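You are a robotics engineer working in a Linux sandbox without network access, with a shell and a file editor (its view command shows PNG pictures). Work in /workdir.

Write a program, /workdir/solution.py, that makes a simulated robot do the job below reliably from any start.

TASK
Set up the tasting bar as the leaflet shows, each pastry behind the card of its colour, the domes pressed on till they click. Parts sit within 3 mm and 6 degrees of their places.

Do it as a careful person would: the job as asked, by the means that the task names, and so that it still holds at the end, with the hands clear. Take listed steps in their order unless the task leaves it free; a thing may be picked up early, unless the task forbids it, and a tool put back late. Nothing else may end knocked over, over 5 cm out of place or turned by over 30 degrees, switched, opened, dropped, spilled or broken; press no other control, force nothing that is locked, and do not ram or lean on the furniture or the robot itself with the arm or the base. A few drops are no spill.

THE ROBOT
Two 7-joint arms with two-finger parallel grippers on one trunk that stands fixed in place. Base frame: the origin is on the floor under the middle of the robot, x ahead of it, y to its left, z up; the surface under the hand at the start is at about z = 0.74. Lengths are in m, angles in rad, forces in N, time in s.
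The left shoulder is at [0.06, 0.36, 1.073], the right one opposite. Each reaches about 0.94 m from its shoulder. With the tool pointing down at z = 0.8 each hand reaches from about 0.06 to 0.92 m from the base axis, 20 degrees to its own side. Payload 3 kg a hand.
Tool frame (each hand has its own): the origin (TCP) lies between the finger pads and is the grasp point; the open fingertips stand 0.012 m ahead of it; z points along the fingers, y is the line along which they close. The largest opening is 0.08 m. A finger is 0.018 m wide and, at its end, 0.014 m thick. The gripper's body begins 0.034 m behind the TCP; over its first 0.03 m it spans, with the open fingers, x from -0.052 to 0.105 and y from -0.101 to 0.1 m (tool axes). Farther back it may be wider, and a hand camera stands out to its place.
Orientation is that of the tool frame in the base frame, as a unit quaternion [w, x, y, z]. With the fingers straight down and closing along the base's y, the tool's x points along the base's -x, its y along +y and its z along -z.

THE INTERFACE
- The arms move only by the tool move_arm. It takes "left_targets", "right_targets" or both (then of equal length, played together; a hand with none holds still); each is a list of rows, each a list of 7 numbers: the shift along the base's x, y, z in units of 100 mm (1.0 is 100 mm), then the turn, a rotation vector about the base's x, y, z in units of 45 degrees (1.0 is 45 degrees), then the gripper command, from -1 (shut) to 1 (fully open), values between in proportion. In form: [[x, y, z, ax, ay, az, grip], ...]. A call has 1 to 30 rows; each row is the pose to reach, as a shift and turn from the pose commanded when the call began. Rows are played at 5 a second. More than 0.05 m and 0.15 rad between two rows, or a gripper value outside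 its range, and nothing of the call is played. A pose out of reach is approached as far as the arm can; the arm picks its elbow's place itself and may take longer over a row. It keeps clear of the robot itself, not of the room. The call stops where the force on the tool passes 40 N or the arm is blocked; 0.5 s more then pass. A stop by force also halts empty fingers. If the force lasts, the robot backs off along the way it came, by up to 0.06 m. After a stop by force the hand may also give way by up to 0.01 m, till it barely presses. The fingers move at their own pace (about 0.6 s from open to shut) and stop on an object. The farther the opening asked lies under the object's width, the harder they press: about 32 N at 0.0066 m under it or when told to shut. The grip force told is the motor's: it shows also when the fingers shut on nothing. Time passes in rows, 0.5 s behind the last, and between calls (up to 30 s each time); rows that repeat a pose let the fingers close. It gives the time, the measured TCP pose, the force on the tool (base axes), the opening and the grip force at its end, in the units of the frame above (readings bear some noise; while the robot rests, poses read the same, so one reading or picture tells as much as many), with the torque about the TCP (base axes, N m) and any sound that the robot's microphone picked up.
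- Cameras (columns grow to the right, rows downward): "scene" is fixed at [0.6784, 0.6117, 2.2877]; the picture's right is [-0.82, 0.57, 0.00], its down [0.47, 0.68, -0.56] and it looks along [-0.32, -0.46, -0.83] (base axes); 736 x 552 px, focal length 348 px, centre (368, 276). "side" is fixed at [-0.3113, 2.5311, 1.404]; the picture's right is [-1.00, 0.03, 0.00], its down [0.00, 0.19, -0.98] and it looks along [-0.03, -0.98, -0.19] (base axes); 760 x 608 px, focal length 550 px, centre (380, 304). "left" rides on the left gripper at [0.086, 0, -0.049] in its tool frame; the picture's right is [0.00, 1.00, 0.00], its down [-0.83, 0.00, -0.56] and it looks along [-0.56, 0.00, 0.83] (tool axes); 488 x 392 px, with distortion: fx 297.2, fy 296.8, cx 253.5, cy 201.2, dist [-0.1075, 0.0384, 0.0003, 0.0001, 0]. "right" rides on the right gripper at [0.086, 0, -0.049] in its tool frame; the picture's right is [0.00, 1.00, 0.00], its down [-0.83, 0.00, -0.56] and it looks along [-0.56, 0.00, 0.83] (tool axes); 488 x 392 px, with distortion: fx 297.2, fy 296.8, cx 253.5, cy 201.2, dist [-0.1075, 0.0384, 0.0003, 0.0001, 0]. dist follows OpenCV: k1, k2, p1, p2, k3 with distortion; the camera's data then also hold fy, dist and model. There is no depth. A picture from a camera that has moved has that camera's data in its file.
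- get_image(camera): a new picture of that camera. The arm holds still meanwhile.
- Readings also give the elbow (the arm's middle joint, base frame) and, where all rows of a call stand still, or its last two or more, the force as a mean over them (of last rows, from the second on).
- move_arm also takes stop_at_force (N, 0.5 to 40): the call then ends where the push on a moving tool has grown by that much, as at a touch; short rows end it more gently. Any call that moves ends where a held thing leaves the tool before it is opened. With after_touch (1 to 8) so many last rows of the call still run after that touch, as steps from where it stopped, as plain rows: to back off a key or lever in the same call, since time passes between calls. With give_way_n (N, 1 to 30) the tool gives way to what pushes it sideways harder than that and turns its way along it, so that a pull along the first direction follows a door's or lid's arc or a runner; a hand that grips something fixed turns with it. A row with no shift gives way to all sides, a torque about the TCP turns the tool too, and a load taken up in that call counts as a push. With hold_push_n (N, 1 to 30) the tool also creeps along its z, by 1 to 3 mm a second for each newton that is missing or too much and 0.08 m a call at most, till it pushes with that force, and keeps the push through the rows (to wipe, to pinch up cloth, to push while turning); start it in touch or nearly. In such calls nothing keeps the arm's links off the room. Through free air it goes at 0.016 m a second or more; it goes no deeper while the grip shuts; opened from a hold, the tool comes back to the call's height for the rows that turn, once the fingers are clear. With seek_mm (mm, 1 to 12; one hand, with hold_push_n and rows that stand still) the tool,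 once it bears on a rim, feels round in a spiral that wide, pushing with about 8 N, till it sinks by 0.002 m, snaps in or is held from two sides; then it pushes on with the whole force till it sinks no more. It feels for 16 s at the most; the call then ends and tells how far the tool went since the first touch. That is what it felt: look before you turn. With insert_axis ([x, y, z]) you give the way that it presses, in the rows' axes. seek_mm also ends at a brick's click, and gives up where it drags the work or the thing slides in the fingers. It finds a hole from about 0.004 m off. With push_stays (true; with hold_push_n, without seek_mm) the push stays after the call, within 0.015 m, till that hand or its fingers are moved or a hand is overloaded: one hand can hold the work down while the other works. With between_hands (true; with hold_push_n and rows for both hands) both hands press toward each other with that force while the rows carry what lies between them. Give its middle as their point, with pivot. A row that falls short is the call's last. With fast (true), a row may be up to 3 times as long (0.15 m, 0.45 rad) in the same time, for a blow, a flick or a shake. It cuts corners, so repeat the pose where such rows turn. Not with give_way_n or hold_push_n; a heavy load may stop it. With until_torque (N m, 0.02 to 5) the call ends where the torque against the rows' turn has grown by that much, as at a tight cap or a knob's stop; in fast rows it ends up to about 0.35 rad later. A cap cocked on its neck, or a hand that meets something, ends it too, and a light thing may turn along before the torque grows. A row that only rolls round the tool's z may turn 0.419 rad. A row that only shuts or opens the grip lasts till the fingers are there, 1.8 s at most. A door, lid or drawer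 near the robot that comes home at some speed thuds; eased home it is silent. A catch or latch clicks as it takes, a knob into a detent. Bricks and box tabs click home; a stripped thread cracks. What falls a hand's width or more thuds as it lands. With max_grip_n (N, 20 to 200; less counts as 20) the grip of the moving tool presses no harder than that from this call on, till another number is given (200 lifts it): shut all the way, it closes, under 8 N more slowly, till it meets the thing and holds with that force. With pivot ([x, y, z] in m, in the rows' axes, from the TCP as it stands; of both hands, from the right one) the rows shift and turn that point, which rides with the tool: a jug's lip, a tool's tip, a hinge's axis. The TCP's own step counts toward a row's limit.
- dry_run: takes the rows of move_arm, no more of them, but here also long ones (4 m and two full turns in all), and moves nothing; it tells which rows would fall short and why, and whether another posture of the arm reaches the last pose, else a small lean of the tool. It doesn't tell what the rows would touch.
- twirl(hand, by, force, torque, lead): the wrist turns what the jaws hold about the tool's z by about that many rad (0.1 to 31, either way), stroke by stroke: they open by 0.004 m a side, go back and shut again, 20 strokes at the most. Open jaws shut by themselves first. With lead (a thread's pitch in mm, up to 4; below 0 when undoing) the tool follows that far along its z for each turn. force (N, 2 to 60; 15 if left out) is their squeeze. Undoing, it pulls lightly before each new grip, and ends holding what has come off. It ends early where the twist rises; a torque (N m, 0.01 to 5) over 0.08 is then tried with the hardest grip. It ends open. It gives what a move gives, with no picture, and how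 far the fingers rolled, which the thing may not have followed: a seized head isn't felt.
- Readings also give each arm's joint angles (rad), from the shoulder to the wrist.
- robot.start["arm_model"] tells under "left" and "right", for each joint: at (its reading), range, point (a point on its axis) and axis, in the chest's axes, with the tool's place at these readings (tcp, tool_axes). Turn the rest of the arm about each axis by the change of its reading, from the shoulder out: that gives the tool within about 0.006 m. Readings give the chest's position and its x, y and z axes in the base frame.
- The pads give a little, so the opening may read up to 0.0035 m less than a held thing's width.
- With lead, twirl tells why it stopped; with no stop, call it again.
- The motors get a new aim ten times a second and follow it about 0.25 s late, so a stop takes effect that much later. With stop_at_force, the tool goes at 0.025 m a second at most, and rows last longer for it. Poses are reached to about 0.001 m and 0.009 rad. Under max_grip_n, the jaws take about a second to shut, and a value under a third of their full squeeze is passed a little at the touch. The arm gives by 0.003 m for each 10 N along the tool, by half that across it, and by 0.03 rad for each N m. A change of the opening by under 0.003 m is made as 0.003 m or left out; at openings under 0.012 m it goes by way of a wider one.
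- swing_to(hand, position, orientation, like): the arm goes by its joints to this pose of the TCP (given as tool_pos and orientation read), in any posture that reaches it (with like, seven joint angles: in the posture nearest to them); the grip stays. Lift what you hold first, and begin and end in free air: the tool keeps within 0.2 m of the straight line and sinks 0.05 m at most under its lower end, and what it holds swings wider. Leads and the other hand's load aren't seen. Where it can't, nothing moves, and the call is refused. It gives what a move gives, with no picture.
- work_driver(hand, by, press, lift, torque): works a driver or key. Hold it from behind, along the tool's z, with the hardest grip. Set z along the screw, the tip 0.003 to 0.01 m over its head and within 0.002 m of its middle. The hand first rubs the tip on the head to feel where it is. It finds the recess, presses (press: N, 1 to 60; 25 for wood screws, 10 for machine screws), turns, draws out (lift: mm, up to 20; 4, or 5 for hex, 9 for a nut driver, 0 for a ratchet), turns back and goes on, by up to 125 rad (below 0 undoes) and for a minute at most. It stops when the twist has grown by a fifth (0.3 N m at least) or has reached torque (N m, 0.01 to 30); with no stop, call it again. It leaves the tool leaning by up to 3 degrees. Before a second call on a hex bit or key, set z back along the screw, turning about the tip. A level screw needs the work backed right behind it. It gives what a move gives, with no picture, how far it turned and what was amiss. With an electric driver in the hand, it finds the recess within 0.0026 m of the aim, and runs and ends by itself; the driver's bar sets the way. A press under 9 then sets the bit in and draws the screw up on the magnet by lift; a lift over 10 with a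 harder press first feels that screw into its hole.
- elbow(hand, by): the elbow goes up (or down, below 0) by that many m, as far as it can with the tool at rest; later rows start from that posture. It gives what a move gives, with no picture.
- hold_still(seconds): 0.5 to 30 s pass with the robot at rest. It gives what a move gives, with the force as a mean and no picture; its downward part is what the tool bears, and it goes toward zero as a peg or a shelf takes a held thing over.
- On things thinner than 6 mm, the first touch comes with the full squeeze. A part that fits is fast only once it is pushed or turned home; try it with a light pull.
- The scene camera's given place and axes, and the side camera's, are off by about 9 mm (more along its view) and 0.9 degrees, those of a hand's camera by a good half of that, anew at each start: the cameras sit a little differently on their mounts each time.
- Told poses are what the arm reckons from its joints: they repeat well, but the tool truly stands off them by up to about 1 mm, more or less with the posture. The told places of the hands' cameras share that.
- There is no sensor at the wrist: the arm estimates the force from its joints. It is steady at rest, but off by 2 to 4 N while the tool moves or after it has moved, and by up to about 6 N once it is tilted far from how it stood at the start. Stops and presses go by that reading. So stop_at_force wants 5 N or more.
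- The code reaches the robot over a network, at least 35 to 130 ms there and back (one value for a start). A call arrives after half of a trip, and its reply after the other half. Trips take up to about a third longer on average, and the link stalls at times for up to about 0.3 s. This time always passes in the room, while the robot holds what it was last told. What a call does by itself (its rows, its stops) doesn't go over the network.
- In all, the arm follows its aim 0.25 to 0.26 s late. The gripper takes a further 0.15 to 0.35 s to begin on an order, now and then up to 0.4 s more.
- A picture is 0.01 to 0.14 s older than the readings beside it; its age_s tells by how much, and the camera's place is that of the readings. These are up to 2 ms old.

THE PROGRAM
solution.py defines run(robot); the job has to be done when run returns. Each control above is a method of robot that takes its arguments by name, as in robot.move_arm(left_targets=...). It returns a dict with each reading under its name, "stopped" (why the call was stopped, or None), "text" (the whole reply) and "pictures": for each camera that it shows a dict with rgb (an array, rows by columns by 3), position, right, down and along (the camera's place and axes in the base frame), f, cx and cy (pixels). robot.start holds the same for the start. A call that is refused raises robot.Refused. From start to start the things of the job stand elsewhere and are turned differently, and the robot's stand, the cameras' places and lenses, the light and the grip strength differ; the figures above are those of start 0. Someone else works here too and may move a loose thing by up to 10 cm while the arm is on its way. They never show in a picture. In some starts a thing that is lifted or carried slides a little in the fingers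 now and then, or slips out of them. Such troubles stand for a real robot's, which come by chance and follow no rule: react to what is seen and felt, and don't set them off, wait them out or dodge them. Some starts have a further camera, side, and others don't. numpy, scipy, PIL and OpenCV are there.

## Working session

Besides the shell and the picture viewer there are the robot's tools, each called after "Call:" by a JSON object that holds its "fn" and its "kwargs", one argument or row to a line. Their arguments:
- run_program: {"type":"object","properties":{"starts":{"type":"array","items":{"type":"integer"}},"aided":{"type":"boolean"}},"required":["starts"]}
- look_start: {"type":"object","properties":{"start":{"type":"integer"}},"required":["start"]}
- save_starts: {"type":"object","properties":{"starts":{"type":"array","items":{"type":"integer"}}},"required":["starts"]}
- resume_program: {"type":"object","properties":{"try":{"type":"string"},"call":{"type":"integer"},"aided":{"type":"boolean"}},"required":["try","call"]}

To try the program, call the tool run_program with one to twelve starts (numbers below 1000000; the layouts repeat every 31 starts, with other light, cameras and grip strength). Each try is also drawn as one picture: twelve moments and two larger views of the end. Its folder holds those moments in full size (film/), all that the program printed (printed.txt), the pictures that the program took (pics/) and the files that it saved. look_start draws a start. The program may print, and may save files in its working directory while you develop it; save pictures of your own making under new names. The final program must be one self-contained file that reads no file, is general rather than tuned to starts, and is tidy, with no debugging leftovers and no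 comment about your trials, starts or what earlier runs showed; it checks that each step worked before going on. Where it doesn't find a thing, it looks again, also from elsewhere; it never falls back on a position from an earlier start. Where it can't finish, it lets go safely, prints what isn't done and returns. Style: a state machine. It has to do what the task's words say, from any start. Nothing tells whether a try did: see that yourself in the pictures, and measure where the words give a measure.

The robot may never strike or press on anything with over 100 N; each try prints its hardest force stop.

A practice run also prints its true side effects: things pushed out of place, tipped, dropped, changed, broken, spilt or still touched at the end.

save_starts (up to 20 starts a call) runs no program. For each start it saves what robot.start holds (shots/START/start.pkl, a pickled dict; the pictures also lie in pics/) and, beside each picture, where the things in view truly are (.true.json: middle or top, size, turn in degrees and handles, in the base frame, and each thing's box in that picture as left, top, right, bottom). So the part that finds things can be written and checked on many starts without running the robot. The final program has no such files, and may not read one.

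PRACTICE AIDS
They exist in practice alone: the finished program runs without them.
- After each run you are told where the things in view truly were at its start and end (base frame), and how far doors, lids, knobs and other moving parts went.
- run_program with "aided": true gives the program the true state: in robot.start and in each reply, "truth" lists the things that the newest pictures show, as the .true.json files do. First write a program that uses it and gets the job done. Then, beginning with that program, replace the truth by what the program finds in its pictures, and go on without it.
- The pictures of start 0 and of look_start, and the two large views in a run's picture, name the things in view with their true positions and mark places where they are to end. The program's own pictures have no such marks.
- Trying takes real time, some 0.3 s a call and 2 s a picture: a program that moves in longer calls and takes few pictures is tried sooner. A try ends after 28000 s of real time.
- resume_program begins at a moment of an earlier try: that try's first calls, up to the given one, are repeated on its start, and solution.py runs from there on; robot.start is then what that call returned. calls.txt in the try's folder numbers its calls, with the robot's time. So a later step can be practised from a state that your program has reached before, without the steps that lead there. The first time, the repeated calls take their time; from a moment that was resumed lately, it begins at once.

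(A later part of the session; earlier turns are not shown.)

```bash
cd /workdir && cat dev/src/25_looks* dev/src/30_scene*
```

```text
# ---------------------------------------------------------------- the loose parts
# Tints are (log red/green, log green/blue, log lightness) against the table top.

PASTRY_TINTS = {'green': (-0.35, 0.35, -0.29), 'yellow': (0.05, 0.51, 0.0),
                'purple': (0.18, -0.58, -0.24), 'brown': (0.18, 0.07, -0.68)}
GLAZE_TINT = (0.22, 0.34, -0.27)
OFF_TEAL = np.array([1.0, -0.6, -0.4])
OFF_CARD = {'green': (1, -0.8, 0), 'yellow': (-0.3, -0.3, 1), 'purple': (0, 1, -0.8), 'brown': LIGHTER}
FLAVOUR_TESTS = {
    'green': lambda view: (view.red < -0.17) & (view.yellow > 0.15),
    'yellow': lambda view: (view.yellow > 0.42) & (np.abs(view.red - 0.04) < 0.12),
    'purple': lambda view: (view.yellow < -0.22) & (view.red > 0.0),
    'brown': lambda view: (view.red > 0.08) & (np.abs(view.yellow - 0.06) < 0.1) & (view.light < -0.45)}


def tint_colour(tint):
    log = np.array([tint[0], 0.0, -tint[1]])
    return np.exp(log - log.mean() + tint[2])


def is_white(view):
    return (view.red < -0.035) & (view.yellow < -0.03) & (view.red > -0.2) & (view.light > -0.6)


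def is_teal(view):
    return (view.red < -0.25) & (view.yellow < 0.08)


def is_black(view):
    return (view.light < -1.0) & (view.red < 0.1)


def is_brass(view):
    return (view.yellow > 0.25) & (view.red > -0.08) & (view.red < 0.15) & (view.light < -0.15)


def is_glaze(view):
    return (view.red > 0.13) & (view.yellow > 0.2) & (view.yellow < 0.5)


def is_dark_spot(view):
    return (view.light < cv2.blur(view.light, (31, 31)) - 0.15) & (view.red > 0.0) & (np.abs(view.yellow - 0.12) < 0.18)


def is_wood(view):
    return (view.red > -0.05) & (view.yellow > -0.06) & (view.light > -1.0)


# A grip: the opening to come with, the height of the fingertips over the part's underside, the tool's yaw to the
# part, the grasp point's shift along the tool's x, and a cost.
Grip = namedtuple('Grip', 'opening tips yaw shift cost', defaults=(0.0, 0.0, 0.0))


class Part:
    """A loose part of the bar. Its frame stands in the middle of its underside."""
    name = ''
    half, radius, height = (0.0, 0.0), 0.0, 0.0
    stands_at = 0.0         # its underside over the table where it is laid out
    seated_at = 0.0         # its underside over the table in its place on the board
    sunk = 0.0              # how deep it sits in that place
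    drop = 0.0              # how far over that place it has to be let go
    yaw_step = 0.0          # of the search; 0 for round parts
    grips = ()
    width = 0.0             # between the fingers
    grip_force = 200.0
    is_soft = False         # a soft part is held between fingers that only just touch it
    play = 0.0015           # how far it may be off its aim and still go in
    flip_cost = 0.0         # of setting it down with its back to the front

    def __init__(self, flavour=None):
        self.flavour = flavour
        self.frame = None   # None while it isn't known where it is
        self.seat = None    # its place on the board, once it is there

    def __str__(self):
        return f'{self.flavour} {self.name}' if self.flavour else self.name

    def solids(self, frame):
        return [Solid(frame, self.half, self.radius, 0.0, self.height)]

    def patches(self):
        raise NotImplementedError

    def outline(self, eye):
        raise NotImplementedError

    def held_outline(self, eye):
        return self.outline(eye)

    def sunk_outline(self, eye):
        """What shows of the outline where the part sits in a well, a slot or a holder."""
        outline = self.outline(eye)
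        return outline[outline[:, 2] > self.sunk]


class Cup(Part):
    name, radius, height, seated_at, sunk = 'cup', 0.026, 0.02, 0.022, 0.008
    grips, width, grip_force = [Grip(0.068, 0.011)], 0.051, 20.0
    BODY = revolved([(0.0238, 0), (0.0258, 0.003), (0.0258, 0.02)])

    def patches(self):
        return [Patch(is_white, 0.02, (0, 0), 0.026, 0.01)]

    def outline(self, eye):
        if unit(eye)[2] > 0.93:
            return np.vstack([edge_ring((0, 0, 0.0197), 0.026, 48, OFF_WHITE), edge_ring((0, 0, 0.0197), 0.0233, 48, -OFF_WHITE)])
        return silhouette(self.BODY, eye, 80, OFF_WHITE)


class Pastry(Part):
    name, radius, height, stands_at, seated_at, sunk = 'pastry', 0.0195, 0.0244, 0.004, 0.027, 0.015
    grips, drop = [Grip(0.056, 0.011), Grip(0.046, 0.011, cost=1.0)], 0.006
    width, grip_force, is_soft = 0.0365, 20.0, True
    BODY = revolved([(0.0165, 0), (0.0191, 0.0042), (0.0191, 0.0202), (0.0143, 0.0244)])

    def patches(self):
        dough = FLAVOUR_TESTS[self.flavour]
        return [Patch(is_glaze, 0.024, (0, 0), 0.008, 0.008),
                Patch(lambda view: dough(view) | is_glaze(view), 0.022, (0, 0), 0.019, 0.008),
                Patch(lambda view: ~dough(view), 0.024, (0, 0), 0.009, 0.008)]

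    def outline(self, eye, squeeze=1.0):
        dough = tint_colour(PASTRY_TINTS[self.flavour])
        glaze = edge_ring((0, 0, self.height), 0.009, 50, unit(dough - tint_colour(GLAZE_TINT)))
        glaze[:, 1] *= squeeze
        return np.vstack([glaze, silhouette(self.BODY * [1, squeeze, 1], eye, 50, unit(dough.mean() - dough))])

    def held_outline(self, eye):
        return self.outline(eye, 0.94)


class Dome(Part):
    name, radius, height, seated_at, sunk = 'dome', 0.0295, 0.04, 0.038, 0.005
    grips, width = [Grip(0.04, 0.029)], 0.0145
    KNOB = revolved([(0.0074, 0.03), (0.0074, 0.039), (0.0065, 0.04)])

    def solids(self, frame):
        return [Solid(frame, self.half, self.radius, 0.0, 0.025), Solid(frame, self.half, 0.0075, 0.025, self.height)]

    def patches(self):
        return [Patch(is_teal, 0.035, (0, 0), 0.008, 0.008)]

    def outline(self, eye):
        knob = silhouette(self.KNOB, eye, 60, OFF_TEAL)
        return knob[(knob[:, 2] > 0.0301) | (knob[:, 3:5] @ unit(eye[:2]) < 0.3 * np.linalg.norm(knob[:, 3:5], axis=1))]


class Card(Part):
    name, half, height, stands_at, seated_at, sunk = 'card', (0.025, 0.0015), 0.036, 0.01, 0.018, 0.012
    yaw_step, grip_force, play, flip_cost = 10 * DEG, 20.0, 0.0, 20.0
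    grips, width = [Grip(0.064, 0.0155, yaw=90 * DEG)], 0.05
    SHEET = corners((-0.025, 0.025), (-0.0015, 0.0015), (0, 0.036))

    def patches(self):
        test = is_dark_spot if self.flavour == 'brown' else FLAVOUR_TESTS[self.flavour]
        return [Patch(test, 0.032, (0.023, 0), 0.003, 0.012)]

    def outline(self, eye):
        return silhouette(self.SHEET, eye, 100, np.array(OFF_CARD[self.flavour]))


class Pot(Part):
    name, radius, height, seated_at, sunk = 'toothpick pot', 0.017, 0.066, 0.016, 0.014
    grips, width = [Grip(0.056, 0.031)], 0.033
    BODY = revolved([(0.0153, 0), (0.0168, 0.002), (0.0168, 0.046)])

    def patches(self):
        return [Patch(is_brass, z, (0, 0), 0.016, 0.01) for z in (0.018, 0.034)]

    def outline(self, eye, redder=0.0):
        return silhouette(self.BODY, eye, 80, np.array([redder, -1.0 - redder, 1.0]))

    def held_outline(self, eye):
        outline = self.outline(eye, 0.6)
        return outline[outline[:, 2] < 0.0455]

    def sunk_outline(self, eye):
        outline = self.outline(eye, 1.2)
        return outline[outline[:, 2] > self.sunk]


class Rod(Part):
    name, radius, height, stands_at, seated_at, sunk = 'rod', 0.008, 0.131, 0.008, 0.014, 0.016
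    grips, width = [Grip(0.04, 0.1)], 0.015
    SHAFT = revolved([(0.0077, 0.017), (0.0077, 0.1185)])

    def solids(self, frame):
        return [Solid(frame, self.half, 0.004, 0.0, self.height), Solid(frame, self.half, self.radius, 0.017, 0.119)]

    def patches(self):
        return [Patch(is_black, z, (0, 0), 0.007, 0.008) for z in (0.03, 0.065, 0.1)]

    def outline(self, eye):
        return silhouette(self.SHAFT, eye, 120, LIGHTER)


class Sign(Part):
    name, half, height, seated_at, sunk, yaw_step = 'sign', (0.12, 0.009), 0.045, 0.133, 0.012, 4 * DEG
    width = 0.018
    grips = [Grip(opening, tips, shift=shift, cost=cost + 20 * shift) for shift in (0.046, 0.055, 0.064, 0.073)
             for opening, tips, cost in ((0.04, 0.025, 0.0), (0.028, 0.029, 2.0))]
    BLOCK = corners((-0.12, 0.12), (-0.009, 0.009), (0, 0.045))

    def patches(self):
        return [Patch(is_teal, 0.04, (0.12, 0.009), 0, 0.015)]

    def outline(self, eye):
        return silhouette(self.BLOCK, eye, 240, OFF_TEAL)

    def sunk_outline(self, eye):
        return self.outline(eye)


class Seat:
    """A place on the board, and the places that have to be filled before it."""
    cost = 0.0

    def __init__(self, kind, x, y, flavour=None, needs=()):
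        self.kind, self.flavour, self.needs = kind, flavour, needs
        self.frame = upright((x, y, kind.seated_at))
        self.depth = kind.sunk - kind.drop      # how far the part is brought in before it is let go

    def __str__(self):
        return str(self.kind(self.flavour))

    def takes(self, part):
        return isinstance(part, self.kind) and part.flavour == self.flavour

    def release_frame(self, board):
        return board @ self.frame @ Frame(self.kind.drop * UP)


class Spot:
    """A place off the board where a part can be set down for a while."""

    def __init__(self, frame, depth=0.0, cost=0.0):
        self.frame, self.depth, self.cost = frame, depth, cost

    def release_frame(self, board):
        return self.frame


def list_seats():
    """The places in the order of the leaflet's steps."""
    cups = [Seat(Cup, x, WELL_Y) for x in WELL_X]
    pastries = [Seat(Pastry, x, WELL_Y, flavour, [cup]) for x, flavour, cup in zip(WELL_X, FLAVOURS, cups)]
    domes = [Seat(Dome, x, WELL_Y, needs=[pastry]) for x, pastry in zip(WELL_X, pastries)]
    cards = [Seat(Card, x, SLOT_Y, flavour) for x, flavour in zip(WELL_X, FLAVOURS)]
    rods = [Seat(Rod, x, HOLE_Y) for x in HOLE_X]
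    return cups + pastries + domes + cards + [Seat(Pot, POT_WELL_X, WELL_Y)] + rods + [Seat(Sign, 0.0, HOLE_Y, needs=rods)]


# ---------------------------------------------------------------- where everything is

Holder = namedtuple('Holder', 'kind margin half_width height')
HOLDERS = (Holder(Pastry, 0.045, 0.036, 0.009), Holder(Card, 0.045, 0.016, 0.023), Holder(Rod, 0.022, 0.018, 0.025))
LEAST_MERIT = 0.3
SEAT_TOLERANCE = 0.004


class Scene:
    """What is known about the things on the table."""

    def __init__(self):
        self.board = self.leaflet = None
        self.holders = {}
        self.seats = list_seats()
        self.parts = ([Sign(), Pot()] + [Cup() for _ in WELL_X] + [Pastry(flavour) for flavour in FLAVOURS]
                      + [Dome() for _ in WELL_X] + [Rod() for _ in HOLE_X] + [Card(flavour) for flavour in FLAVOURS])
        self.trodden = []       # places where things have stood, which are surely on the table
        self.mistaken = []      # (part, place) where a closer look did not find it

    # ---- the board

    def move_board(self, frame):
        self.board = frame
        for part in self.parts:
            if part.seat:
                self.put(part, part.seat)

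    def put(self, part, seat):
        part.seat, part.frame = seat, self.board @ seat.frame

    def is_filled(self, seat):
        return any(part.seat is seat for part in self.parts)

    def is_covered(self, seat):
        return any(seat in part.seat.needs for part in self.parts if part.seat)

    def open_seats(self):
        return [seat for seat in self.seats if not self.is_filled(seat) and all(map(self.is_filled, seat.needs))]

    def on_board(self, place):
        return bool(np.all(np.abs(self.board.local(place)[:2]) < BOARD_HALF))

    def measure_board(self, view, board, seat, load):
        """Fits the board to one view, most exactly at this seat; the load's solids hide a part of it."""
        view = view.without([*load, *self.part_solids()])
        return fit_body([view], board_outline, board, (0.002, 0.002, 0, 0, 0, 0.004), about=board @ seat.frame)

    def find_board_again(self, views):
        views = [view.without(self.part_solids()) for view in views]
        guesses = [self.board] + [like(found, self.board) for found in [spot_board(views)] if found]
        fits = [fit_body(views, board_outline, guess, (0.01, 0.01, 0, 0, 0, 0.05), (6, 3, 2)) for guess in guesses]
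        self.move_board(max(fits, key=lambda fit: fit.count).frame)

    # ---- what is in the way

    def furniture(self):
        """The board, the leaflet with its stand, and the tray, rack and stand that the parts are laid out in."""
        solids = list(self.holders.values())
        if self.board:
            solids.append(Solid(self.board, BOARD_HALF, 0.0, 0.0, BOARD_TOP))
        if self.leaflet:
            sheet = self.leaflet.moved((0, 0, 0.004, -LEAFLET_LEAN, 0, 0)).moved((0, 0.05, 0, 0, 0, 0))
            solids.append(Solid(sheet, (LEAFLET_HALF, 0.05), 0.002, 0.0, LEAFLET_LENGTH))
        return solids

    def part_solids(self, but=None):
        return [solid for part in self.parts if part.frame and part is not but for solid in part.solids(part.frame)]

    def solids(self, but=None):
        return self.furniture() + self.part_solids(but)

    def lacking(self, parts):
        """The scene as it would be without these parts."""
        scene = copy.copy(self)
        scene.parts = [part for part in self.parts if part not in parts]
        return scene

    def note_holders(self):
        """Infers each holder from the parts that stand in it."""
        for holder in HOLDERS:
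            places = [part.frame.origin for part in self.parts if isinstance(part, holder.kind) and part.frame
                      and abs(part.frame.origin[2] - TABLE_Z - part.stands_at) < 0.001]
            old = self.holders.get(holder)
            if len(places) > 1 and (old is None or old.distance(np.array(places)).max() > 0):
                a, b = max(itertools.combinations(places, 2), key=lambda pair: apart(*pair))
                frame = upright((*(a + b)[:2] / 2, TABLE_Z), math.atan2(b[1] - a[1], b[0] - a[0]))
                self.holders[holder] = Solid(frame, (apart(a, b) / 2 + holder.margin, holder.half_width), 0.0, 0.0, holder.height)

    def home_of(self, part):
        """The spot where the part stands now."""
        is_held_up = part.frame.origin[2] > TABLE_Z + 0.006 and not self.on_board(part.frame.origin)
        return Spot(part.frame, part.sunk if is_held_up else 0.0)

    def free_spots(self, part, count=8):
        """Spots on the table, among the places where things have stood, as far from everything else as can be."""
        hull = cv2.convexHull(np.array(self.trodden, np.float32)[:, :2].copy())
        grid = np.array([p for p in corners(np.arange(*WORK_X, 0.02), np.arange(*WORK_Y, 0.02), [TABLE_Z])
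                         if cv2.pointPolygonTest(hull, (p[0], p[1]), False) > 0 and apart(p, (0, 0)) < 0.75])
        room = np.min([solid.distance(grid + 0.008 * UP) for solid in self.solids()], axis=0) - max(part.half)
        spots = []
        while len(spots) < count and room.max() > part.radius + 0.035:
            best = grid[np.argmax(room)]
            spots.append(Spot(upright(best, self.board.yaw), cost=100 * max(0.0, 0.15 - room.max())))
            room[np.linalg.norm(grid - best, axis=1) < 0.07] = 0.0
        return spots

    # ---- finding parts

    def clear_of(self, view, part, frame):
        """The view without what is hidden by other parts that stand between the camera and this frame."""
        distance = np.linalg.norm(frame((0, 0, part.height)) - view.place)
        return view.without([solid for other in self.parts if other is not part and other.frame and not isinstance(other, Dome)
                             and np.linalg.norm(other.frame((0, 0, other.height)) - view.place) < distance - 0.01
                             for solid in other.solids(other.frame)])

    def measure(self, part, views, frame, reaches=(8, 4, 2), may_turn=True):
        """Fits a standing part near this frame to the nearest views that show it."""
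        top = frame((0, 0, 0.6 * part.height))
        near = sorted((view for view in views if view.inside(view.project(top))), key=lambda view: np.linalg.norm(view.place - top))
        near = [self.clear_of(view, part, frame) for view in near[:4]]
        if not near:
            return Fit(frame, 0.0, 0)
        is_sunk = frame.origin[2] > TABLE_Z + 0.006 and abs(frame.origin[2] - TABLE_Z - BOARD_TOP) > 0.001
        slack = (0.01, 0.01, 0, 0, 0, part.yaw_step * may_turn)
        return fit_body(near, part.sunk_outline if is_sunk else part.outline, frame, slack, reaches)

    def could_stand(self, part, frame):
        """Whether the part could be at this frame: on the board or beside it, and clear of the other known things."""
        if self.on_board(frame.origin) != (frame.origin[2] > TABLE_Z + 0.012):
            return False
        below = {seat for own in self.seats if own.takes(part) for need in own.needs for seat in (need, *need.needs)}
        others = self.lacking([other for other in self.parts if other.seat in below]).part_solids(but=part)
        if self.leaflet:
            others.append(Solid(self.leaflet.moved((0, 0.2, 0, 0, 0, 0)), (LEAFLET_HALF, 0.2), 0.0, 0.0, 1.0))
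        return all(solid.distance(frame((0, 0, part.height / 2))) > 0.6 * part.radius + 0.002 for solid in others)

    def candidates(self, part, views, level, window=None):
        """Where such parts may stand on this level: (merit, frame), best first."""
        found = []
        for score, frame in spot(views, part.patches(), level, window, 0.002, part.yaw_step, 0.15, 8):
            if self.could_stand(part, frame):
                fit = self.measure(part, views, frame)
                doubts = sum(str(other) == str(part) and apart(place, frame.origin) < 0.02 for other, place in self.mistaken)
                trust = 1.0 if window else on_table(views, frame) * 0.7 ** doubts
                if fit.count > 12:
                    found.append((fit.share * math.sqrt(score) * trust, like(fit.frame, FACING_ROBOT)))
        return sorted(found, key=lambda entry: -entry[0])

    def find_near(self, part, views, frame, reach):
        """The frame of the part if it stands within reach of this frame and on its level, else None."""
        found = self.candidates(part, views, frame.origin[2], (frame.origin, reach + part.radius + max(part.half) + 0.02))
        found = [(merit / (1 + apart(at.origin, frame.origin) / 0.05), at) for merit, at in found
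                 if merit > LEAST_MERIT and apart(at.origin, frame.origin) < reach]
        return like(max(found, key=lambda entry: entry[0])[1], frame) if found else None

    def review(self, views):
        """Measures the known parts again and forgets those that are not there any more."""
        for part in self.parts:
            if part.seat and not self.is_covered(part.seat):
                fit = self.measure(part, views, part.frame, (4, 2))
                if fit.share < 0.25 or apart(fit.frame.origin, part.frame.origin) > 2 * SEAT_TOLERANCE:
                    part.seat = part.frame = None
            elif part.frame and not part.seat:
                part.frame = self.find_near(part, views, part.frame, 0.015)

    def find_missing(self, views, everywhere):
        """Looks for every part whose place isn't known: where such parts are laid out, or on every level."""
        for _, group in itertools.groupby([part for part in self.parts if not part.frame], key=str):
            group = list(group)
            first = group[0]
            heights = {first.stands_at: 1.0}
            if everywhere:
                heights = {0.0: 0.9, BOARD_TOP: 0.9, first.seated_at + first.sunk * isinstance(first, Dome): 0.9} | heights
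            found = sorted(((merit * weight, frame) for height, weight in heights.items()
                            for merit, frame in self.candidates(first, views, TABLE_Z + height)), key=lambda entry: -entry[0])
            for merit, frame in found:
                if group and merit > LEAST_MERIT and self.could_stand(group[0], frame):
                    self.note_found(group.pop(0), frame)
        self.note_holders()

    def note_found(self, part, frame):
        part.frame = frame
        self.trodden.append(frame.origin)
        for seat in self.open_seats():
            if seat.takes(part) and np.linalg.norm(self.board(seat.frame.origin) - frame.origin) < SEAT_TOLERANCE:
                self.put(part, seat)


FACING_ROBOT = upright((0, 0, 0), -90 * DEG)


def like(frame, other):
    """The frame, or the one turned half round, whichever points more like the other."""
    return frame if frame.axes[:, 0] @ other.axes[:, 0] >= 0 else frame.moved((0, 0, 0, 0, 0, math.pi))


def on_table(views, frame):
    """From 0 to 1: how surely this place is seen from several sides with wood, not the floor, round it."""
    ring = frame(edge_ring((0, 0, 0), 0.06, 24, LIGHTER)[:, :3])
    votes = [sample(is_wood(view).astype(np.float32), pixels)[view.sees(pixels)]
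             for view in views for pixels in [view.project(ring)]]
    sides = sum(len(vote) > 12 for vote in votes)
    return min(1.0, np.concatenate(votes).mean() / 0.65) * (1.0 if sides > 1 else 0.8) if sides else 0.0


def measure_held(view, part, held):
    """Fits a part in the fingers; it may have slid there since it was last seen at `held`."""
    def fit(down, ahead, up, reaches):
        slack = (ahead, 0.0003, up, 0, 1 * DEG, 0.1 * part.yaw_step)
        return fit_body([view], part.held_outline, Frame(-down * UP) @ view.tool @ held, slack, reaches, about=level)

    level = upright(view.tool.origin, tool_pose(view.tool, 0.0)[3])
    stayed = fit(0.0, 0.0007, 0.0, (4, 2))
    slid = [fit(down, 0.0002, 0.0015, (4, 2)) for down in (0.003, 0.006, 0.009, -0.003)] + [fit(0.0, 0.002, 0.004, (16, 8, 4, 2))]
    best = max(slid, key=lambda fit: fit.share)
    return best if best.share > stayed.share + 0.15 else stayed
```

```bash
cd /workdir && cat dev/src/35_reach* dev/src/40_plan*
```

```text
# ---------------------------------------------------------------- reach and clearance

FINGERTIP, FINGER_HALF = 0.0124, 0.009
UPPER_ARM, FOREARM, FOREARM_KINK = 0.3266, 0.3928, 12 * DEG
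WRIST_BACK, WRIST_ASIDE, WRIST_RADIUS = 0.2104, 0.088, 0.06


def balls(x, y, z, radius):
    """Balls (x, y, z, radius) that fill the shell of a box."""
    lines = [np.linspace(low + radius, high - radius, max(1, math.ceil((high - low - 2 * radius) / (1.7 * radius)) + 1))
             if high - low > 2 * radius else np.array([(low + high) / 2]) for low, high in (x, y, z)]
    centres = corners(*lines)
    shell = np.any((centres == centres.min(axis=0)) | (centres == centres.max(axis=0)), axis=1)
    return np.c_[centres[shell], np.full(shell.sum(), radius)]


HAND = np.vstack([
    balls((-0.024, 0.024), (-0.106, 0.106), (-0.056, -0.031), 0.0125),
    balls((-0.034, 0.034), (-0.106, 0.106), (-0.12, -0.052), 0.034),
    balls((-0.058, -0.028), (-0.019, 0.019), (-0.088, -0.039), 0.012),
    balls((0.069, 0.112), (-0.02, 0.02), (-0.088, -0.043), 0.011),
    balls((0.03, 0.09), (-0.02, 0.02), (-0.11, -0.07), 0.02),
    balls((-0.075, 0.075), (-0.075, 0.075), (-0.15, -0.1), 0.025),
    balls((-0.048, 0.048), (-0.048, 0.048), (-0.3, -0.12), 0.048)])


def fingers(opening):
    inner = opening / 2
    finger = np.vstack([balls((-FINGER_HALF, FINGER_HALF), (inner, inner + 0.014), (-0.006, FINGERTIP), 0.0035),
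                        balls((-0.01, 0.01), (inner + 0.004, inner + 0.02), (-0.02, -0.004), 0.008),
                        balls((-0.011, 0.011), (inner + 0.006, inner + 0.028), (-0.04, -0.016), 0.011)])
    return np.vstack([finger, finger * [1, -1, 1, 1]])


def load_balls(part, held):
    """Balls round a part that sits at the frame `held` in the tool."""
    x, y = np.add(part.half, part.radius)
    shell = balls((-x, x), (-y, y), (0, part.height), 0.008)
    shell = shell[np.hypot(shell[:, 0], shell[:, 1]) < max(x, y) + (0.0 if part.radius else 1.0)]
    return np.c_[held(shell[:, :3]), shell[:, 3]]


def wrists(arm, poses):
    back = -tool_axes(poses)[:, :, 2]
    on_axis = poses[:, :3] + WRIST_BACK * back
    inward = arm.shoulder - on_axis
    return on_axis + WRIST_ASIDE * unit(inward - back * np.sum(inward * back, axis=1)[:, None])


def ease(arm, poses):
    """How far each pose stays from the arm's limits: 1 or more is easy, 0 or less can't be held."""
    line = wrists(arm, poses) - arm.shoulder
    length, azimuth = np.linalg.norm(line, axis=1), np.arctan2(line[:, 1], line[:, 0])
    at_wrist = np.arccos(np.clip((FOREARM ** 2 + length ** 2 - UPPER_ARM ** 2) / (2 * FOREARM * length), -1, 1))
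    forearm_slope = -np.arcsin(line[:, 2] / length) + at_wrist + FOREARM_KINK
    along = tool_axes(poses)[:, :, 2]
    tool_slope = np.arctan2(-along[:, 2], along[:, 0] * np.cos(azimuth) + along[:, 1] * np.sin(azimuth))
    roll = arm.side * (poses[:, 3] - azimuth)
    return np.min([(0.7165 - length) / 0.02, (length - 0.25) / 0.05, (tool_slope - forearm_slope - 5 * DEG) / (15 * DEG),
                   (roll - arm.yaw_range[0] - 8 * DEG) / (15 * DEG), (arm.yaw_range[1] - 8 * DEG - roll) / (15 * DEG)], axis=0)


def clearance(poses, body, solids, arm=None):
    """The gap, up to 25 mm, between the balls of a body at each pose and the solids or the table.

    With an arm, its wrist and the near end of its forearm count too.
    """
    centres = poses[:, None, :3] + np.einsum('nij,kj->nki', tool_axes(poses), body[:, :3])
    radii = body[:, 3]
    if arm:
        wrist = wrists(arm, poses)[:, None]
        centres = np.hstack([centres, wrist + unit(arm.shoulder - wrist) * np.array([0.0, 0.07, 0.14])[:, None]])
        radii = np.r_[radii, [WRIST_RADIUS] * 3]
    radii = np.broadcast_to(radii, centres.shape[:2])
    bottoms = centres[..., 2] - radii
    gaps = np.minimum(bottoms - TABLE_Z, 0.025)
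    span = (centres - radii[..., None]).min(axis=(0, 1)), (centres + radii[..., None]).max(axis=(0, 1))
    for solid in solids:
        low, high = solid.bounds[0] - 0.025, solid.bounds[1] + 0.025
        if np.any(low > span[1]) or np.any(high < span[0]):
            continue
        near = ((bottoms < high[2]) & (centres[..., 0] + radii > low[0]) & (centres[..., 0] - radii < high[0])
                & (centres[..., 1] + radii > low[1]) & (centres[..., 1] - radii < high[1]))
        gaps[near] = np.minimum(gaps[near], solid.distance(centres[near]) - radii[near])
    return gaps.min(axis=1)


def find_route(arm, start, goal, solids, body):
    """Waypoints from start to goal: up, across at the lowest height that is clear, and down. None if there are none."""
    def pulled_in(pose, pitch_share):
        inward = unit((arm.shoulder - pose[:3]) * [1, 1, 0])
        distance = apart(pose, arm.shoulder)
        return np.r_[pose[:3] + (distance - np.clip(distance, 0.5, 0.66)) * inward, pose[3], pose[4:] * pitch_share]

    def is_clear(waypoints, margin):
        poses = np.array(spaced(waypoints, 0.015, 0.12))
        return ease(arm, poses).min() > least_ease and clearance(poses, body, solids, arm).min() > margin

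    ends = np.array([start, goal])
    least_ease = min(0.0, ease(arm, ends).min() - 0.1)
    start_gap, goal_gap = np.minimum(clearance(ends, body, solids, arm) - 0.003, 0.002)
    for lift in (0.0, 0.015, 0.03, 0.05, 0.07, 0.09, 0.12, 0.15, 0.19, 0.24, 0.3):
        a, b = (raised(end, max(0.0, ends[:, 2].min() + lift - end[2])) for end in ends)
        if not (is_clear([start, a], start_gap) and is_clear([b, goal], goal_gap)):
            break
        for way in ([a, b], [a, raised(b, a[2] - b[2]), b], [a, pulled_in(a, 1), pulled_in(b, 1), b],
                    [a, pulled_in(a, 0), pulled_in(b, 0), b]):
            if is_clear(way, 0.014):
                return way + [goal]
    return None


# ---------------------------------------------------------------- choosing a hand and a grip

PITCHES = np.array([0, 10, -10, 20, -20, 28, 35, 42, 48]) * DEG
LOOK_HEIGHT = 0.06

Hold = namedtuple('Hold', 'cost grip frame')        # frame: the part in the tool's axes
Stance = namedtuple('Stance', 'cost pose flipped')
Plan = namedtuple('Plan', 'cost arm part seat hold pick place')


def holds(part):
    """The ways to hold the part: each of its grips with each pitch of the tool, the cheapest first."""
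    found = []
    for grip, pitch in itertools.product(part.grips, PITCHES):
        height = grip.tips + FINGERTIP * math.cos(pitch) + FINGER_HALF * abs(math.sin(pitch))
        tool = tool_frame(pose_at(turn(grip.yaw * UP) @ (-grip.shift, 0, height), grip.yaw, pitch))
        found.append(Hold(grip.cost + abs(pitch) / (10 * DEG), grip, tool.inverse()))
    return sorted(found, key=lambda hold: hold.cost)


def stances(arm, part, held, frame, opening, solids):
    """The tool poses that have the held part at this frame, in any turn that looks alike, with a cost for tight ones."""
    spins = np.arange(0, 360, 180 if part.yaw_step else 10) * DEG
    axes = frame.axes @ Rotation.from_rotvec(np.outer(spins, UP)).as_matrix() @ held.axes.T
    poses = np.c_[frame.origin - axes @ held.origin, Rotation.from_matrix(axes @ TOOL_DOWN).as_euler('ZYX')]
    poses = np.vstack([poses + [0, 0, 0, turns * 2 * math.pi, 0, 0] for turns in (-1, 0, 1)])
    eases = np.minimum(ease(arm, poses), ease(arm, raised(poses, LOOK_HEIGHT)))
    poses, flipped, eases = poses[eases > 0], np.tile(spins > 0, 3)[eases > 0], eases[eases > 0]
    if not len(poses):
        return []
    hand_gap = np.min([clearance(raised(poses, z), HAND, solids, arm) for z in (0.0, LOOK_HEIGHT)], axis=0)
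    hand_gap = np.minimum(hand_gap, clearance(poses, HAND, part.solids(frame)) + 0.006)
    finger_gap = np.min([clearance(raised(poses, z), fingers(opening), solids) for z in (0.0, 0.015, 0.03)], axis=0)
    costs = (6 * np.clip(1 - hand_gap / 0.02, 0, 1) ** 2 + 6 * np.clip(1 - finger_gap / 0.008, 0, 1) ** 2
             + 3 * np.clip(1 - eases, 0, 1) ** 2)
    usable = (hand_gap > 0.001) & (finger_gap > 0.001)
    return [Stance(*entry) for entry in zip(costs[usable], poses[usable], flipped[usable])]


def release_opening(part):
    return part.width + 0.009


def travel_cost(a, b):
    return 2 * apart(a, b) + 0.5 * abs(a[3] - b[3])


def make_plans(scene, arms, jobs, failed):
    """Yields ways to do one of the jobs, each a part of one kind and its seat; the cheapest first.

    Ways that resemble one of the failed plans cost more.
    """
    def setback(arm, part, pose):
        return 3 * sum(old.arm is arm and old.part is part and np.linalg.norm(old.pick[3:] - pose[3:]) < 25 * DEG for old in failed)

    plans = []
    solids = {part: scene.solids(but=part) for part, _ in jobs}
    for hold in holds(jobs[0][0]):
        plans.sort(key=lambda plan: plan.cost)
        while plans and plans[0].cost < hold.cost + 1.5:
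            yield plans.pop(0)
        for arm in arms:
            now, picks, places = arm.pose, {}, {}
            for part, seat in jobs:
                if part not in picks:
                    picks[part] = [pick._replace(cost=pick.cost + setback(arm, part, pick.pose)) for pick in
                                   stances(arm, part, hold.frame, part.frame, hold.grip.opening, solids[part])]
                if picks[part] and seat not in places:
                    places[seat] = stances(arm, part, hold.frame, seat.release_frame(scene.board),
                                           release_opening(part), solids[part])
                pairs = [Plan(hold.cost + seat.cost + pick.cost + place.cost + part.flip_cost * (pick.flipped != place.flipped)
                              + travel_cost(now, pick.pose) + travel_cost(pick.pose, place.pose),
                              arm, part, seat, hold, pick.pose, place.pose)
                         for pick in picks[part] for place in places[seat]]
                plans += sorted(pairs, key=lambda plan: plan.cost)[:3]
    yield from sorted(plans, key=lambda plan: plan.cost)


def hand_body(opening, part=None, held=None):
    return np.vstack([HAND, fingers(opening)] + ([load_balls(part, held)] if held else []))


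def has_routes(scene, plan):
    """Whether the hand finds a clear way to the part, and with it to its seat."""
    arm, part = plan.arm, plan.part
    return bool(find_route(arm, arm.pose, raised(plan.pick, LOOK_HEIGHT), scene.solids(), hand_body(plan.hold.grip.opening))
                and find_route(arm, raised(plan.pick, 0.03), raised(plan.place, LOOK_HEIGHT), scene.solids(but=part),
                               hand_body(part.width, part, plan.hold.frame)))


def best_plan(scene, arms, jobs, failed):
    plans = itertools.islice(make_plans(scene, arms, jobs, failed), 40) if jobs else ()
    return next((plan for plan in plans if has_routes(scene, plan)), None)


def clearing_plan(scene, arms, jobs, movable, failed):
    """A plan that sets aside a part which is in the way of the jobs, or else brings a job's own part nearer."""
    def set_aside(parts):
        plans = (best_plan(scene, arms, [(part, spot) for spot in scene.free_spots(part)], failed) for part in parts)
        return next(filter(None, plans), None)

    wanted = [part for part, _ in jobs]
    near = sorted((part for part in movable if part not in wanted),
                  key=lambda part: min(apart(part.frame.origin, other.frame.origin) for other in wanted) - part.height)[:4]
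    for size in (1, 2, 3):
        for group in itertools.combinations(near, size):
            plan = best_plan(scene.lacking(group), arms, jobs, failed) and set_aside(group)
            if plan:
                return plan
    return set_aside(part for part in movable if part in wanted)
```

```bash
cd /workdir && cat dev/src/50_job*; cat dev/logger.py
```

```text
# ---------------------------------------------------------------- the job

# Survey poses of the left hand (x, y, z, yaw, pitch in degrees); the right hand takes their mirror images.
# The second round looks from elsewhere.
SURVEYS = (((0.42, 0.48, 1.12, 0, 15), (0.68, 0.42, 1.12, 0, 5), (0.66, 0.07, 1.12, 10, 5),
            (0.45, 0.08, 1.12, 0, 15), (0.63, 0.08, 1.03, -110, 10), (0.60, 0.0, 1.0, 45, 10)),
           ((0.40, 0.52, 1.04, 60, 10), (0.62, 0.56, 1.04, 70, 10), (0.70, 0.32, 1.04, -170, -10),
            (0.68, 0.12, 1.06, -60, 10), (0.42, 0.22, 1.02, -50, 10)))
MOST_TRIES, MOST_MISSES, MOST_SURVEYS = 7, 14, 30
TOUCH, MOST_PRESS = 5.0, 33.0
SOFT_SINK = 0.004


class State(Enum):
    SURVEY = auto()
    CHOOSE = auto()
    APPROACH = auto()
    GRASP = auto()
    CARRY = auto()
    AIM = auto()
    INSERT = auto()
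    PRESS = auto()
    RELEASE = auto()
    CHECK = auto()
    PUT_BACK = auto()
    FINISH = auto()
    DONE = auto()


class Job:
    """The state machine: each state is the method of its name and returns the next state."""

    def __init__(self, robot):
        self.link = Link(robot)
        self.arms = [Arm(self.link, 'left'), Arm(self.link, 'right')]
        self.scene = Scene()
        self.surveys = 0
        self.rounds, self.views = 0, []     # survey rounds and their views since anything was last touched
        self.lost_at = None                 # where to look more closely in the next survey
        self.tries, self.failed_plans, self.given_up = Counter(), [], set()
        self.doubted = set()                # seats at which the board seemed moved
        self.plan = self.arm = self.part = None
        self.seat = self.fallbacks = None   # where the part is taken, and where it can be put back
        self.held = None                    # its frame in the tool, while it is held
        self.board = None                   # the board as this hand's camera has it
        self.known_poses = {}               # tool poses that are known to have the part at a seat
        self.goal = self.misses = None

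    def run(self):
        state = State.SURVEY
        while state is not State.DONE:
            try:
                state = getattr(self, state.name.lower())()
            except self.link.robot.Refused as refusal:
                print('The robot refused:', refusal)
                state = State.DONE if state is State.FINISH else State.FINISH
        for seat in self.scene.seats:
            if not self.scene.is_filled(seat):
                print('Not done:', seat)

    # ---- helpers

    def travel(self, arm, goal):
        """Takes the hand, with what it holds, to the goal by a clear way. Returns whether it got there."""
        load = (self.part, self.held) if self.held and arm is self.arm else ()
        route = find_route(arm, arm.pose, goal, self.scene.solids(), hand_body(arm.opening, *load))
        return bool(route) and arm.can_follow(route) and arm.move(*route)

    def park(self, arms):
        for arm in arms:
            is_parked = np.linalg.norm(arm.pose[:3] - arm.park[:3]) < 0.02 or self.travel(arm, arm.park)
            if not is_parked:
                arm.rise(max(0.03, 0.98 - arm.pose[2]))
                is_parked = self.travel(arm, arm.park)
            if arm.twist > 0.15 if is_parked else arm.pose[2] > 0.95:
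                arm.swing_home()

    def look_round(self, arm):
        """Views from the survey's poses and from round the place where a part was lost."""
        self.park(self.arms)
        arm.set_opening(FULL_OPENING)
        poses = [pose_at((x, y * arm.side, z), yaw * arm.side * DEG, pitch * DEG)
                 for x, y, z, yaw, pitch in SURVEYS[self.rounds % len(SURVEYS)]]
        if self.lost_at is not None and arm is self.arm:
            x, y = self.lost_at[:2] - arm.shoulder[:2]
            poses += [pose_at((*self.lost_at[:2], TABLE_Z + 0.2), math.atan2(y, x) + yaw * DEG, 10 * DEG) for yaw in (-60, 0, 60)]
        return [arm.look() for pose in poses if self.travel(arm, pose)]

    def find_board(self):
        """Finds the board and calibrates both cameras on it."""
        own_views = [[view for view in self.views if view.camera is arm.camera] for arm in self.arms]
        if not all(own_views):
            return
        for views in own_views:
            views[0].camera.correction[:3] = find_pads(views)
            for view in views:
                view.update()
        coarse = spot_board(self.views)
        fits = [calibrate(views, coarse) for views in own_views] if coarse else []
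        if fits and min(fit.share for fit in fits) > 0.3:
            a, b = (fit.frame for fit in fits)
            self.scene.board = upright((*(a.origin + b.origin)[:2] / 2, TABLE_Z), a.yaw + wrap(b.yaw - a.yaw) / 2)

    def fail(self, what):
        """Counts a failed try on the present part."""
        print(f'{self.part}: {what}')
        self.tries[self.part] += 1
        self.failed_plans.append(self.plan)

    def lose(self, what):
        """Backs off and has the part looked for."""
        self.fail(what)
        self.held = self.part.frame = None
        self.lost_at = self.arm.pose[:3]
        self.arm.rise(max(0.01, TABLE_Z + self.part.height + 0.1 - self.arm.pose[2]))
        return State.SURVEY

    def aim_hand(self, frame):
        """Notes that the part stands at this frame and sets the goal so that the planned hold fits it."""
        hold, pick = self.plan.hold.frame, self.plan.pick
        planned = tool_frame(pick) @ hold
        self.part.frame = frame if self.part.yaw_step else upright(frame.origin, planned.yaw)
        self.goal = tool_pose(like(self.part.frame, planned) @ hold.inverse(), pick[3])

    def close_on_part(self):
        arm, part = self.arm, self.part
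        if part.is_soft:
            snug = part.width - 0.0006 * min(self.tries[part], 3)
            arm.set_opening(part.width + 0.004, max_grip_n=part.grip_force)
            arm.cradle([snug - 0.0013] * 2 + [snug] * 2, SOFT_SINK)
        else:
            arm.set_opening(0.0, max_grip_n=part.grip_force)
        pose = arm.pose
        self.held = tool_frame(pose_at(pose, self.goal[3], pose[4])).inverse() @ part.frame
        self.held.origin[1] = 0.0

    def feels_part(self):
        return abs(self.arm.opening - self.part.width) < 0.004 and self.arm.squeeze > 0.8

    def watch_part(self):
        """Looks at the held part and notes if it has slid. Returns the view, or None if the part is gone."""
        arm, part = self.arm, self.part
        view = arm.look()
        fit = measure_held(view, part, self.held)
        if not (self.feels_part() or part.is_soft and fit.share > 0.4):
            if part.is_soft:
                arm.set_opening(part.width - 0.003)
            if not self.feels_part():
                return None
        seen = view.tool.inverse() @ fit.frame
        ends = corners((-part.half[0], part.half[0]), [0], [0])
        if fit.share > 0.5 and np.linalg.norm(seen(ends) - self.held(ends), axis=1).max() > part.play:
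            self.held = seen
        return view

    def watch_board(self, view, load):
        """Notes where this view has the board at the seat. Returns False if the board seems to have been moved."""
        scene, seat = self.scene, self.seat
        fit = scene.measure_board(view, self.board, seat, load)
        if fit.share < 0.35 or apart(fit.frame(seat.frame.origin), scene.board(seat.frame.origin)) > SEAT_TOLERANCE:
            return seat in self.doubted or fit.count < 10 and self.board is not scene.board
        if fit.count > 25:
            self.board = fit.frame
        return True

    def has_clicked(self):
        return any('snap' in sound or 'click' in sound for sound in self.link.sounds)

    def set_down_here(self):
        """Lowers the held part until it touches something."""
        lowest = (self.arm.tool @ self.held).origin[2]
        self.seat = Spot(self.arm.tool @ self.held)
        self.arm.lower(raised(self.arm.pose, TABLE_Z - lowest), TOUCH)

    # ---- states

    def survey(self):
        """Looks over the whole table with both hands and finds the board, the leaflet and the parts."""
        scene = self.scene
        for arm in self.arms:
            self.views += self.look_round(arm)
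        self.surveys, self.rounds, self.lost_at = self.surveys + 1, self.rounds + 1, None
        if scene.board:
            scene.find_board_again(self.views)
        else:
            self.find_board()
        if scene.board:
            scene.leaflet = find_leaflet(self.views) or scene.leaflet
            scene.review(self.views)
            scene.find_missing(self.views, everywhere=self.surveys > 1)
        if self.rounds < len(SURVEYS) and not all(part.frame for part in scene.parts):
            return State.SURVEY
        return State.CHOOSE if scene.board else State.FINISH

    def choose(self):
        """Picks the next part of the first unfinished step, with a hand and a grip for it."""
        scene = self.scene
        may_survey = not self.rounds and self.surveys < MOST_SURVEYS
        waiting = [seat for seat in scene.open_seats() if seat not in self.given_up]
        if not waiting:
            return State.SURVEY if may_survey else State.FINISH
        step = [seat for seat in waiting if seat.kind is waiting[0].kind]
        loose = [part for part in scene.parts if part.frame and not part.seat and self.tries[part] < MOST_TRIES]
        jobs = [(part, seat) for seat in step for part in loose if seat.takes(part)]
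        self.plan = best_plan(scene, self.arms, jobs, self.failed_plans)
        if jobs and not self.plan:
            movable = [part for part in loose if not isinstance(part, Card)]
            self.plan = clearing_plan(scene, self.arms, jobs, movable, self.failed_plans)
        if self.plan:
            self.arm, self.part, self.seat = self.plan.arm, self.plan.part, self.plan.seat
            self.tries[self.part] += isinstance(self.seat, Spot)
            return State.APPROACH
        if may_survey:
            return State.SURVEY
        self.given_up.update(step)
        return State.CHOOSE

    def approach(self):
        """Goes over the part and looks where it is now."""
        arm, part, scene = self.arm, self.part, self.scene
        self.rounds, self.views = 0, []
        self.park(other for other in self.arms if other is not arm or arm.twist > 0.45)
        if arm.asked_opening != self.plan.hold.grip.opening:
            arm.set_opening(self.plan.hold.grip.opening)
        if not self.travel(arm, raised(self.plan.pick, LOOK_HEIGHT)):
            self.fail('the hand did not get over it')
            return State.CHOOSE
        frame = scene.find_near(part, [arm.look()], part.frame, 0.015)
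        if frame is None:
            scene.mistaken.append((part, part.frame.origin))
            return self.lose('not where it was')
        if apart(frame.origin, part.frame.origin) > 0.005:
            self.tries[part] += 1
            part.frame = frame
            return State.CHOOSE
        self.aim_hand(frame)
        return State.GRASP

    def grasp(self):
        """Goes down round the part, looks at it once more, closes the fingers and lifts it."""
        arm, part, scene = self.arm, self.part, self.scene
        over = SOFT_SINK * part.is_soft
        arm.move(raised(self.goal, LOOK_HEIGHT - 0.005))
        if arm.lower(raised(self.goal, over), TOUCH) > 0.002:
            return self.lose('the hand met something on its way down')
        fit = scene.measure(part, [arm.look()], part.frame, may_turn=False)
        if fit.share < 0.35 or apart(fit.frame.origin, part.frame.origin) > 0.005:
            return self.lose('not between the fingers')
        self.aim_hand(fit.frame)
        arm.move(raised(self.goal, over))
        self.close_on_part()
        if not part.is_soft and not self.feels_part():
            arm.set_opening(self.plan.hold.grip.opening)
            return self.lose('missed by the fingers')
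        self.fallbacks = [scene.home_of(part), *scene.free_spots(part, 3)]
        self.known_poses = {self.seat: [self.plan.place], self.fallbacks[0]: [self.goal]}
        part.frame = None
        arm.rise(0.03, speed=0.05)
        return State.CARRY if self.watch_part() else self.lose('slipped out')

    def carry(self):
        """Takes the part over its place."""
        arm, part, scene = self.arm, self.part, self.scene
        options = stances(arm, part, self.held, self.seat.release_frame(scene.board), release_opening(part), scene.solids())
        options.sort(key=lambda stance: stance.cost + part.flip_cost * stance.flipped + travel_cost(arm.pose, stance.pose))
        self.board, self.misses = scene.board, 0
        for pose in [stance.pose for stance in options[:6]] + self.known_poses.get(self.seat, []):
            if self.travel(arm, raised(pose, LOOK_HEIGHT)):
                return State.AIM
            if not self.watch_part():
                return self.lose('slipped out')
        self.fail('no way to its place')
        return State.PUT_BACK

    def aim(self):
        """Measures the part in the fingers and the board, and brings the part just over its place."""
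        arm, part, seat = self.arm, self.part, self.seat
        over = seat.depth + 0.005
        for _ in range(3):
            view = self.watch_part()
            if not view:
                return self.lose('slipped out')
            now = arm.tool @ self.held
            if isinstance(seat, Seat) and not self.watch_board(view, part.solids(now)):
                self.doubted.add(seat)
                self.fail('the board is not where it was')
                return State.PUT_BACK
            target = seat.release_frame(self.board)
            target = like(target, now) if part.yaw_step else upright(target.origin, now.yaw)
            self.goal = tool_pose(target @ self.held.inverse(), arm.yaw)
            height = arm.pose[2] - self.goal[2]
            if height < over + 0.004:
                break
            arm.move(raised(self.goal, height - 0.003))
            arm.lower(raised(self.goal, over), TOUCH + 1)
        return State.INSERT

    def insert(self):
        """Lowers the part into its place; where it lands on the rim, aims anew and a little to one side."""
        arm, seat = self.arm, self.seat
        angle, radius = 2.4 * self.misses, 0.0008 * math.sqrt(self.misses)
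        goal = self.goal + [radius * math.cos(angle), radius * math.sin(angle), 0, 0, 0, 0]
        self.link.sounds.clear()
        arm.move(raised(goal, seat.depth + 0.004))
        if seat.depth:
            left = arm.lower(goal, TOUCH + 1, 0.002)
        else:
            left = arm.lower(raised(goal, -0.003), TOUCH, 0.001)
        if not self.part.is_soft and not self.feels_part():
            return self.lose('slipped out')
        if isinstance(self.part, Dome) and isinstance(seat, Seat):
            return State.PRESS if left < seat.depth + 0.008 else self.try_again('does not go on', 1)
        if not seat.depth or left < seat.depth - 0.004:
            return State.RELEASE
        if left > seat.depth + 0.001:
            self.held = arm.tool.inverse() @ Frame((seat.depth - left) * UP) @ arm.tool @ self.held
        return self.try_again('does not go in', 1)

    def try_again(self, what, misses):
        self.misses += misses
        self.arm.rise(0.005)
        if self.misses < MOST_MISSES:
            return State.AIM
        self.fail(what)
        self.arm.rise(0.03)
        return State.PUT_BACK

    def press(self):
        """Presses the dome down until it clicks."""
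        arm = self.arm
        for _ in range(12):
            if self.has_clicked() or arm.push > MOST_PRESS:
                break
            arm.nudge(-0.0015 * UP)
        arm.nudge(0.0003 * max(0.0, arm.push - 2) * UP)
        return State.RELEASE if self.has_clicked() else self.try_again('does not click', 3)

    def release(self):
        """Opens the fingers and takes the hand up."""
        self.arm.set_opening(release_opening(self.part))
        self.held = None
        self.arm.rise(LOOK_HEIGHT)
        return State.CHECK

    def check(self):
        """Looks whether the part stands where it was to go."""
        part, seat, scene = self.part, self.seat, self.scene
        view = self.arm.look()
        if isinstance(seat, Spot):
            part.frame = scene.find_near(part, [view], seat.frame, 0.015)
            if not part.frame:
                return self.lose('did not stay where it was set down')
            return State.CHOOSE if seat is self.plan.seat else State.SURVEY
        self.watch_board(view, part.solids(self.board @ seat.frame))
        fit = scene.measure(part, [view], self.board @ seat.frame)
        if fit.share < 0.35 or apart(fit.frame.origin, self.board(seat.frame.origin)) > SEAT_TOLERANCE:
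            return self.lose('is not in its place')
        scene.put(part, seat)
        return State.CHOOSE

    def put_back(self):
        """Chooses where to set down a part that can't be brought to its place."""
        if self.fallbacks:
            self.seat = self.fallbacks.pop(0)
            return State.CARRY
        self.set_down_here()
        return State.RELEASE

    def finish(self):
        """Sets down what is still held and takes both hands away."""
        if self.held:
            self.set_down_here()
            self.release()
        self.park(self.arms)
        return State.DONE


def run(robot):
    Job(robot).run()


import pickle as _pk
class _Logged:
    def __init__(s,robot):
        s._r=robot; s.start=robot.start; s.Refused=robot.Refused; s._f=open('log.pkl','wb'); s.n=0; s._put('start',{},robot.start); s.t=0
    def _put(s,name,kw,r):
        r=dict(r); r['pictures']={c:{k:v for k,v in p.items() if k!='rgb'} for c,p in r.get('pictures',{}).items()}
        s.t=r.get('t',getattr(s,'t',0))
        _pk.dump((s.n,name,kw,r),s._f); s._f.flush()
    def __getattr__(s,name):
        def f(**kw):
            r=getattr(s._r,name)(**kw); s.n+=1; s._put(name,kw,r); return r
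        return f
_run=run
def run(robot):
    global LOG,measure_held
    LOG=_Logged(robot); tr=open('trace.txt','w'); notes=[]; mm=lambda v:','.join('%.1f'%(x*1e3) for x in v); fr=open('scenes.pkl','wb')
    def wrapped(name):
        f=getattr(Job,name)
        def g(self):
            n=LOG.n; notes.clear(); r=f(self); p=self.plan
            if name=='choose' and p: notes.append('cost %.0f yaw %.0f>%.0f pitch %.0f %s'%(p.cost,p.pick[3]/DEG,p.place[3]/DEG,p.pick[4]/DEG,type(p.seat).__name__))
            if name=='survey': notes[:]=[x for x in notes if x.startswith('R')]+['missing '+','.join(str(q) for q in self.scene.parts if not q.frame)]
            print(n,'%.0f'%LOG.t,name,'>',r.name,str(self.part).replace(' ','_'),self.arm and self.arm.name[0],*notes,file=tr,flush=True)
            F=lambda f:f and (f.origin,f.axes); sc=self.scene
            _pk.dump(dict(n0=n,n1=LOG.n,state=name,next=r.name,part=self.part and sc.parts.index(self.part),board=F(sc.board),leaflet=F(sc.leaflet),held=F(self.held),goal=self.goal,
                     seat=sc.seats.index(self.seat) if self.seat in sc.seats else None,parts=[(F(q.frame),q.seat and sc.seats.index(q.seat)) for q in sc.parts],
                     cams={a.name:a.camera and (F(a.camera.seat),a.camera.correction,a.camera.table_tint) for a in self.arms}),fr); fr.flush()
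            return r
        setattr(Job,name,g)
    if 'Job' in globals():
        for st in State:
            if st.name!='DONE': wrapped(st.name.lower())
        mb,mh,ms,cb,lo,fa=Scene.measure_board,measure_held,Scene.measure,globals()['calibrate'],Arm.lower,Job.fail
        def mb2(self,view,board,seat,load):
            f=mb(self,view,board,seat,load); notes.append('B(%s %.2f %d)'%(mm(self.board.local(f.frame(seat.frame.origin))[:2]-seat.frame.origin[:2]),f.share,f.count)); return f
        def mh2(view,part,held):
            f=mh(view,part,held); lv=upright(view.tool.origin,tool_pose(view.tool,0)[3]); o=view.tool@held; rv=cv2.Rodrigues(lv.axes.T@f.frame.axes@o.axes.T@lv.axes)[0][:,0]/DEG
            notes.append('H(%s p%.1f y%.1f %.2f %d)'%(mm((lv.local(f.frame.origin)-lv.local(o.origin))[::2]),rv[1],rv[2],f.share,f.count)); return f
        def ms2(self,part,views,frame,*a,**k):
            f=ms(self,part,views,frame,*a,**k)
            if len(views)==1 and f.share>.3 or part.seat: notes.append('%s(%s %.2f %d)'%('R'+part.name[:2] if part.seat else 'M',mm((f.frame.origin-frame.origin)[:2]),f.share,f.count))
            return f
        def cb2(views,coarse):
            f=cb(views,coarse); notes.append('Rcal(%.2f %d)'%(f.share,f.count)); return f
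        def lo2(self,goal,force,step=0.004):
            h=lo(self,goal,force,step)
            if h>.0012: notes.append('left%.1f'%(h*1e3))
            return h
        def fa2(self,what): notes.append('!!'+what); return fa(self,what)
        Scene.measure_board,measure_held,Scene.measure,Arm.lower,Job.fail=mb2,mh2,ms2,lo2,fa2; globals()['calibrate']=cb2
    _run(LOG)
```

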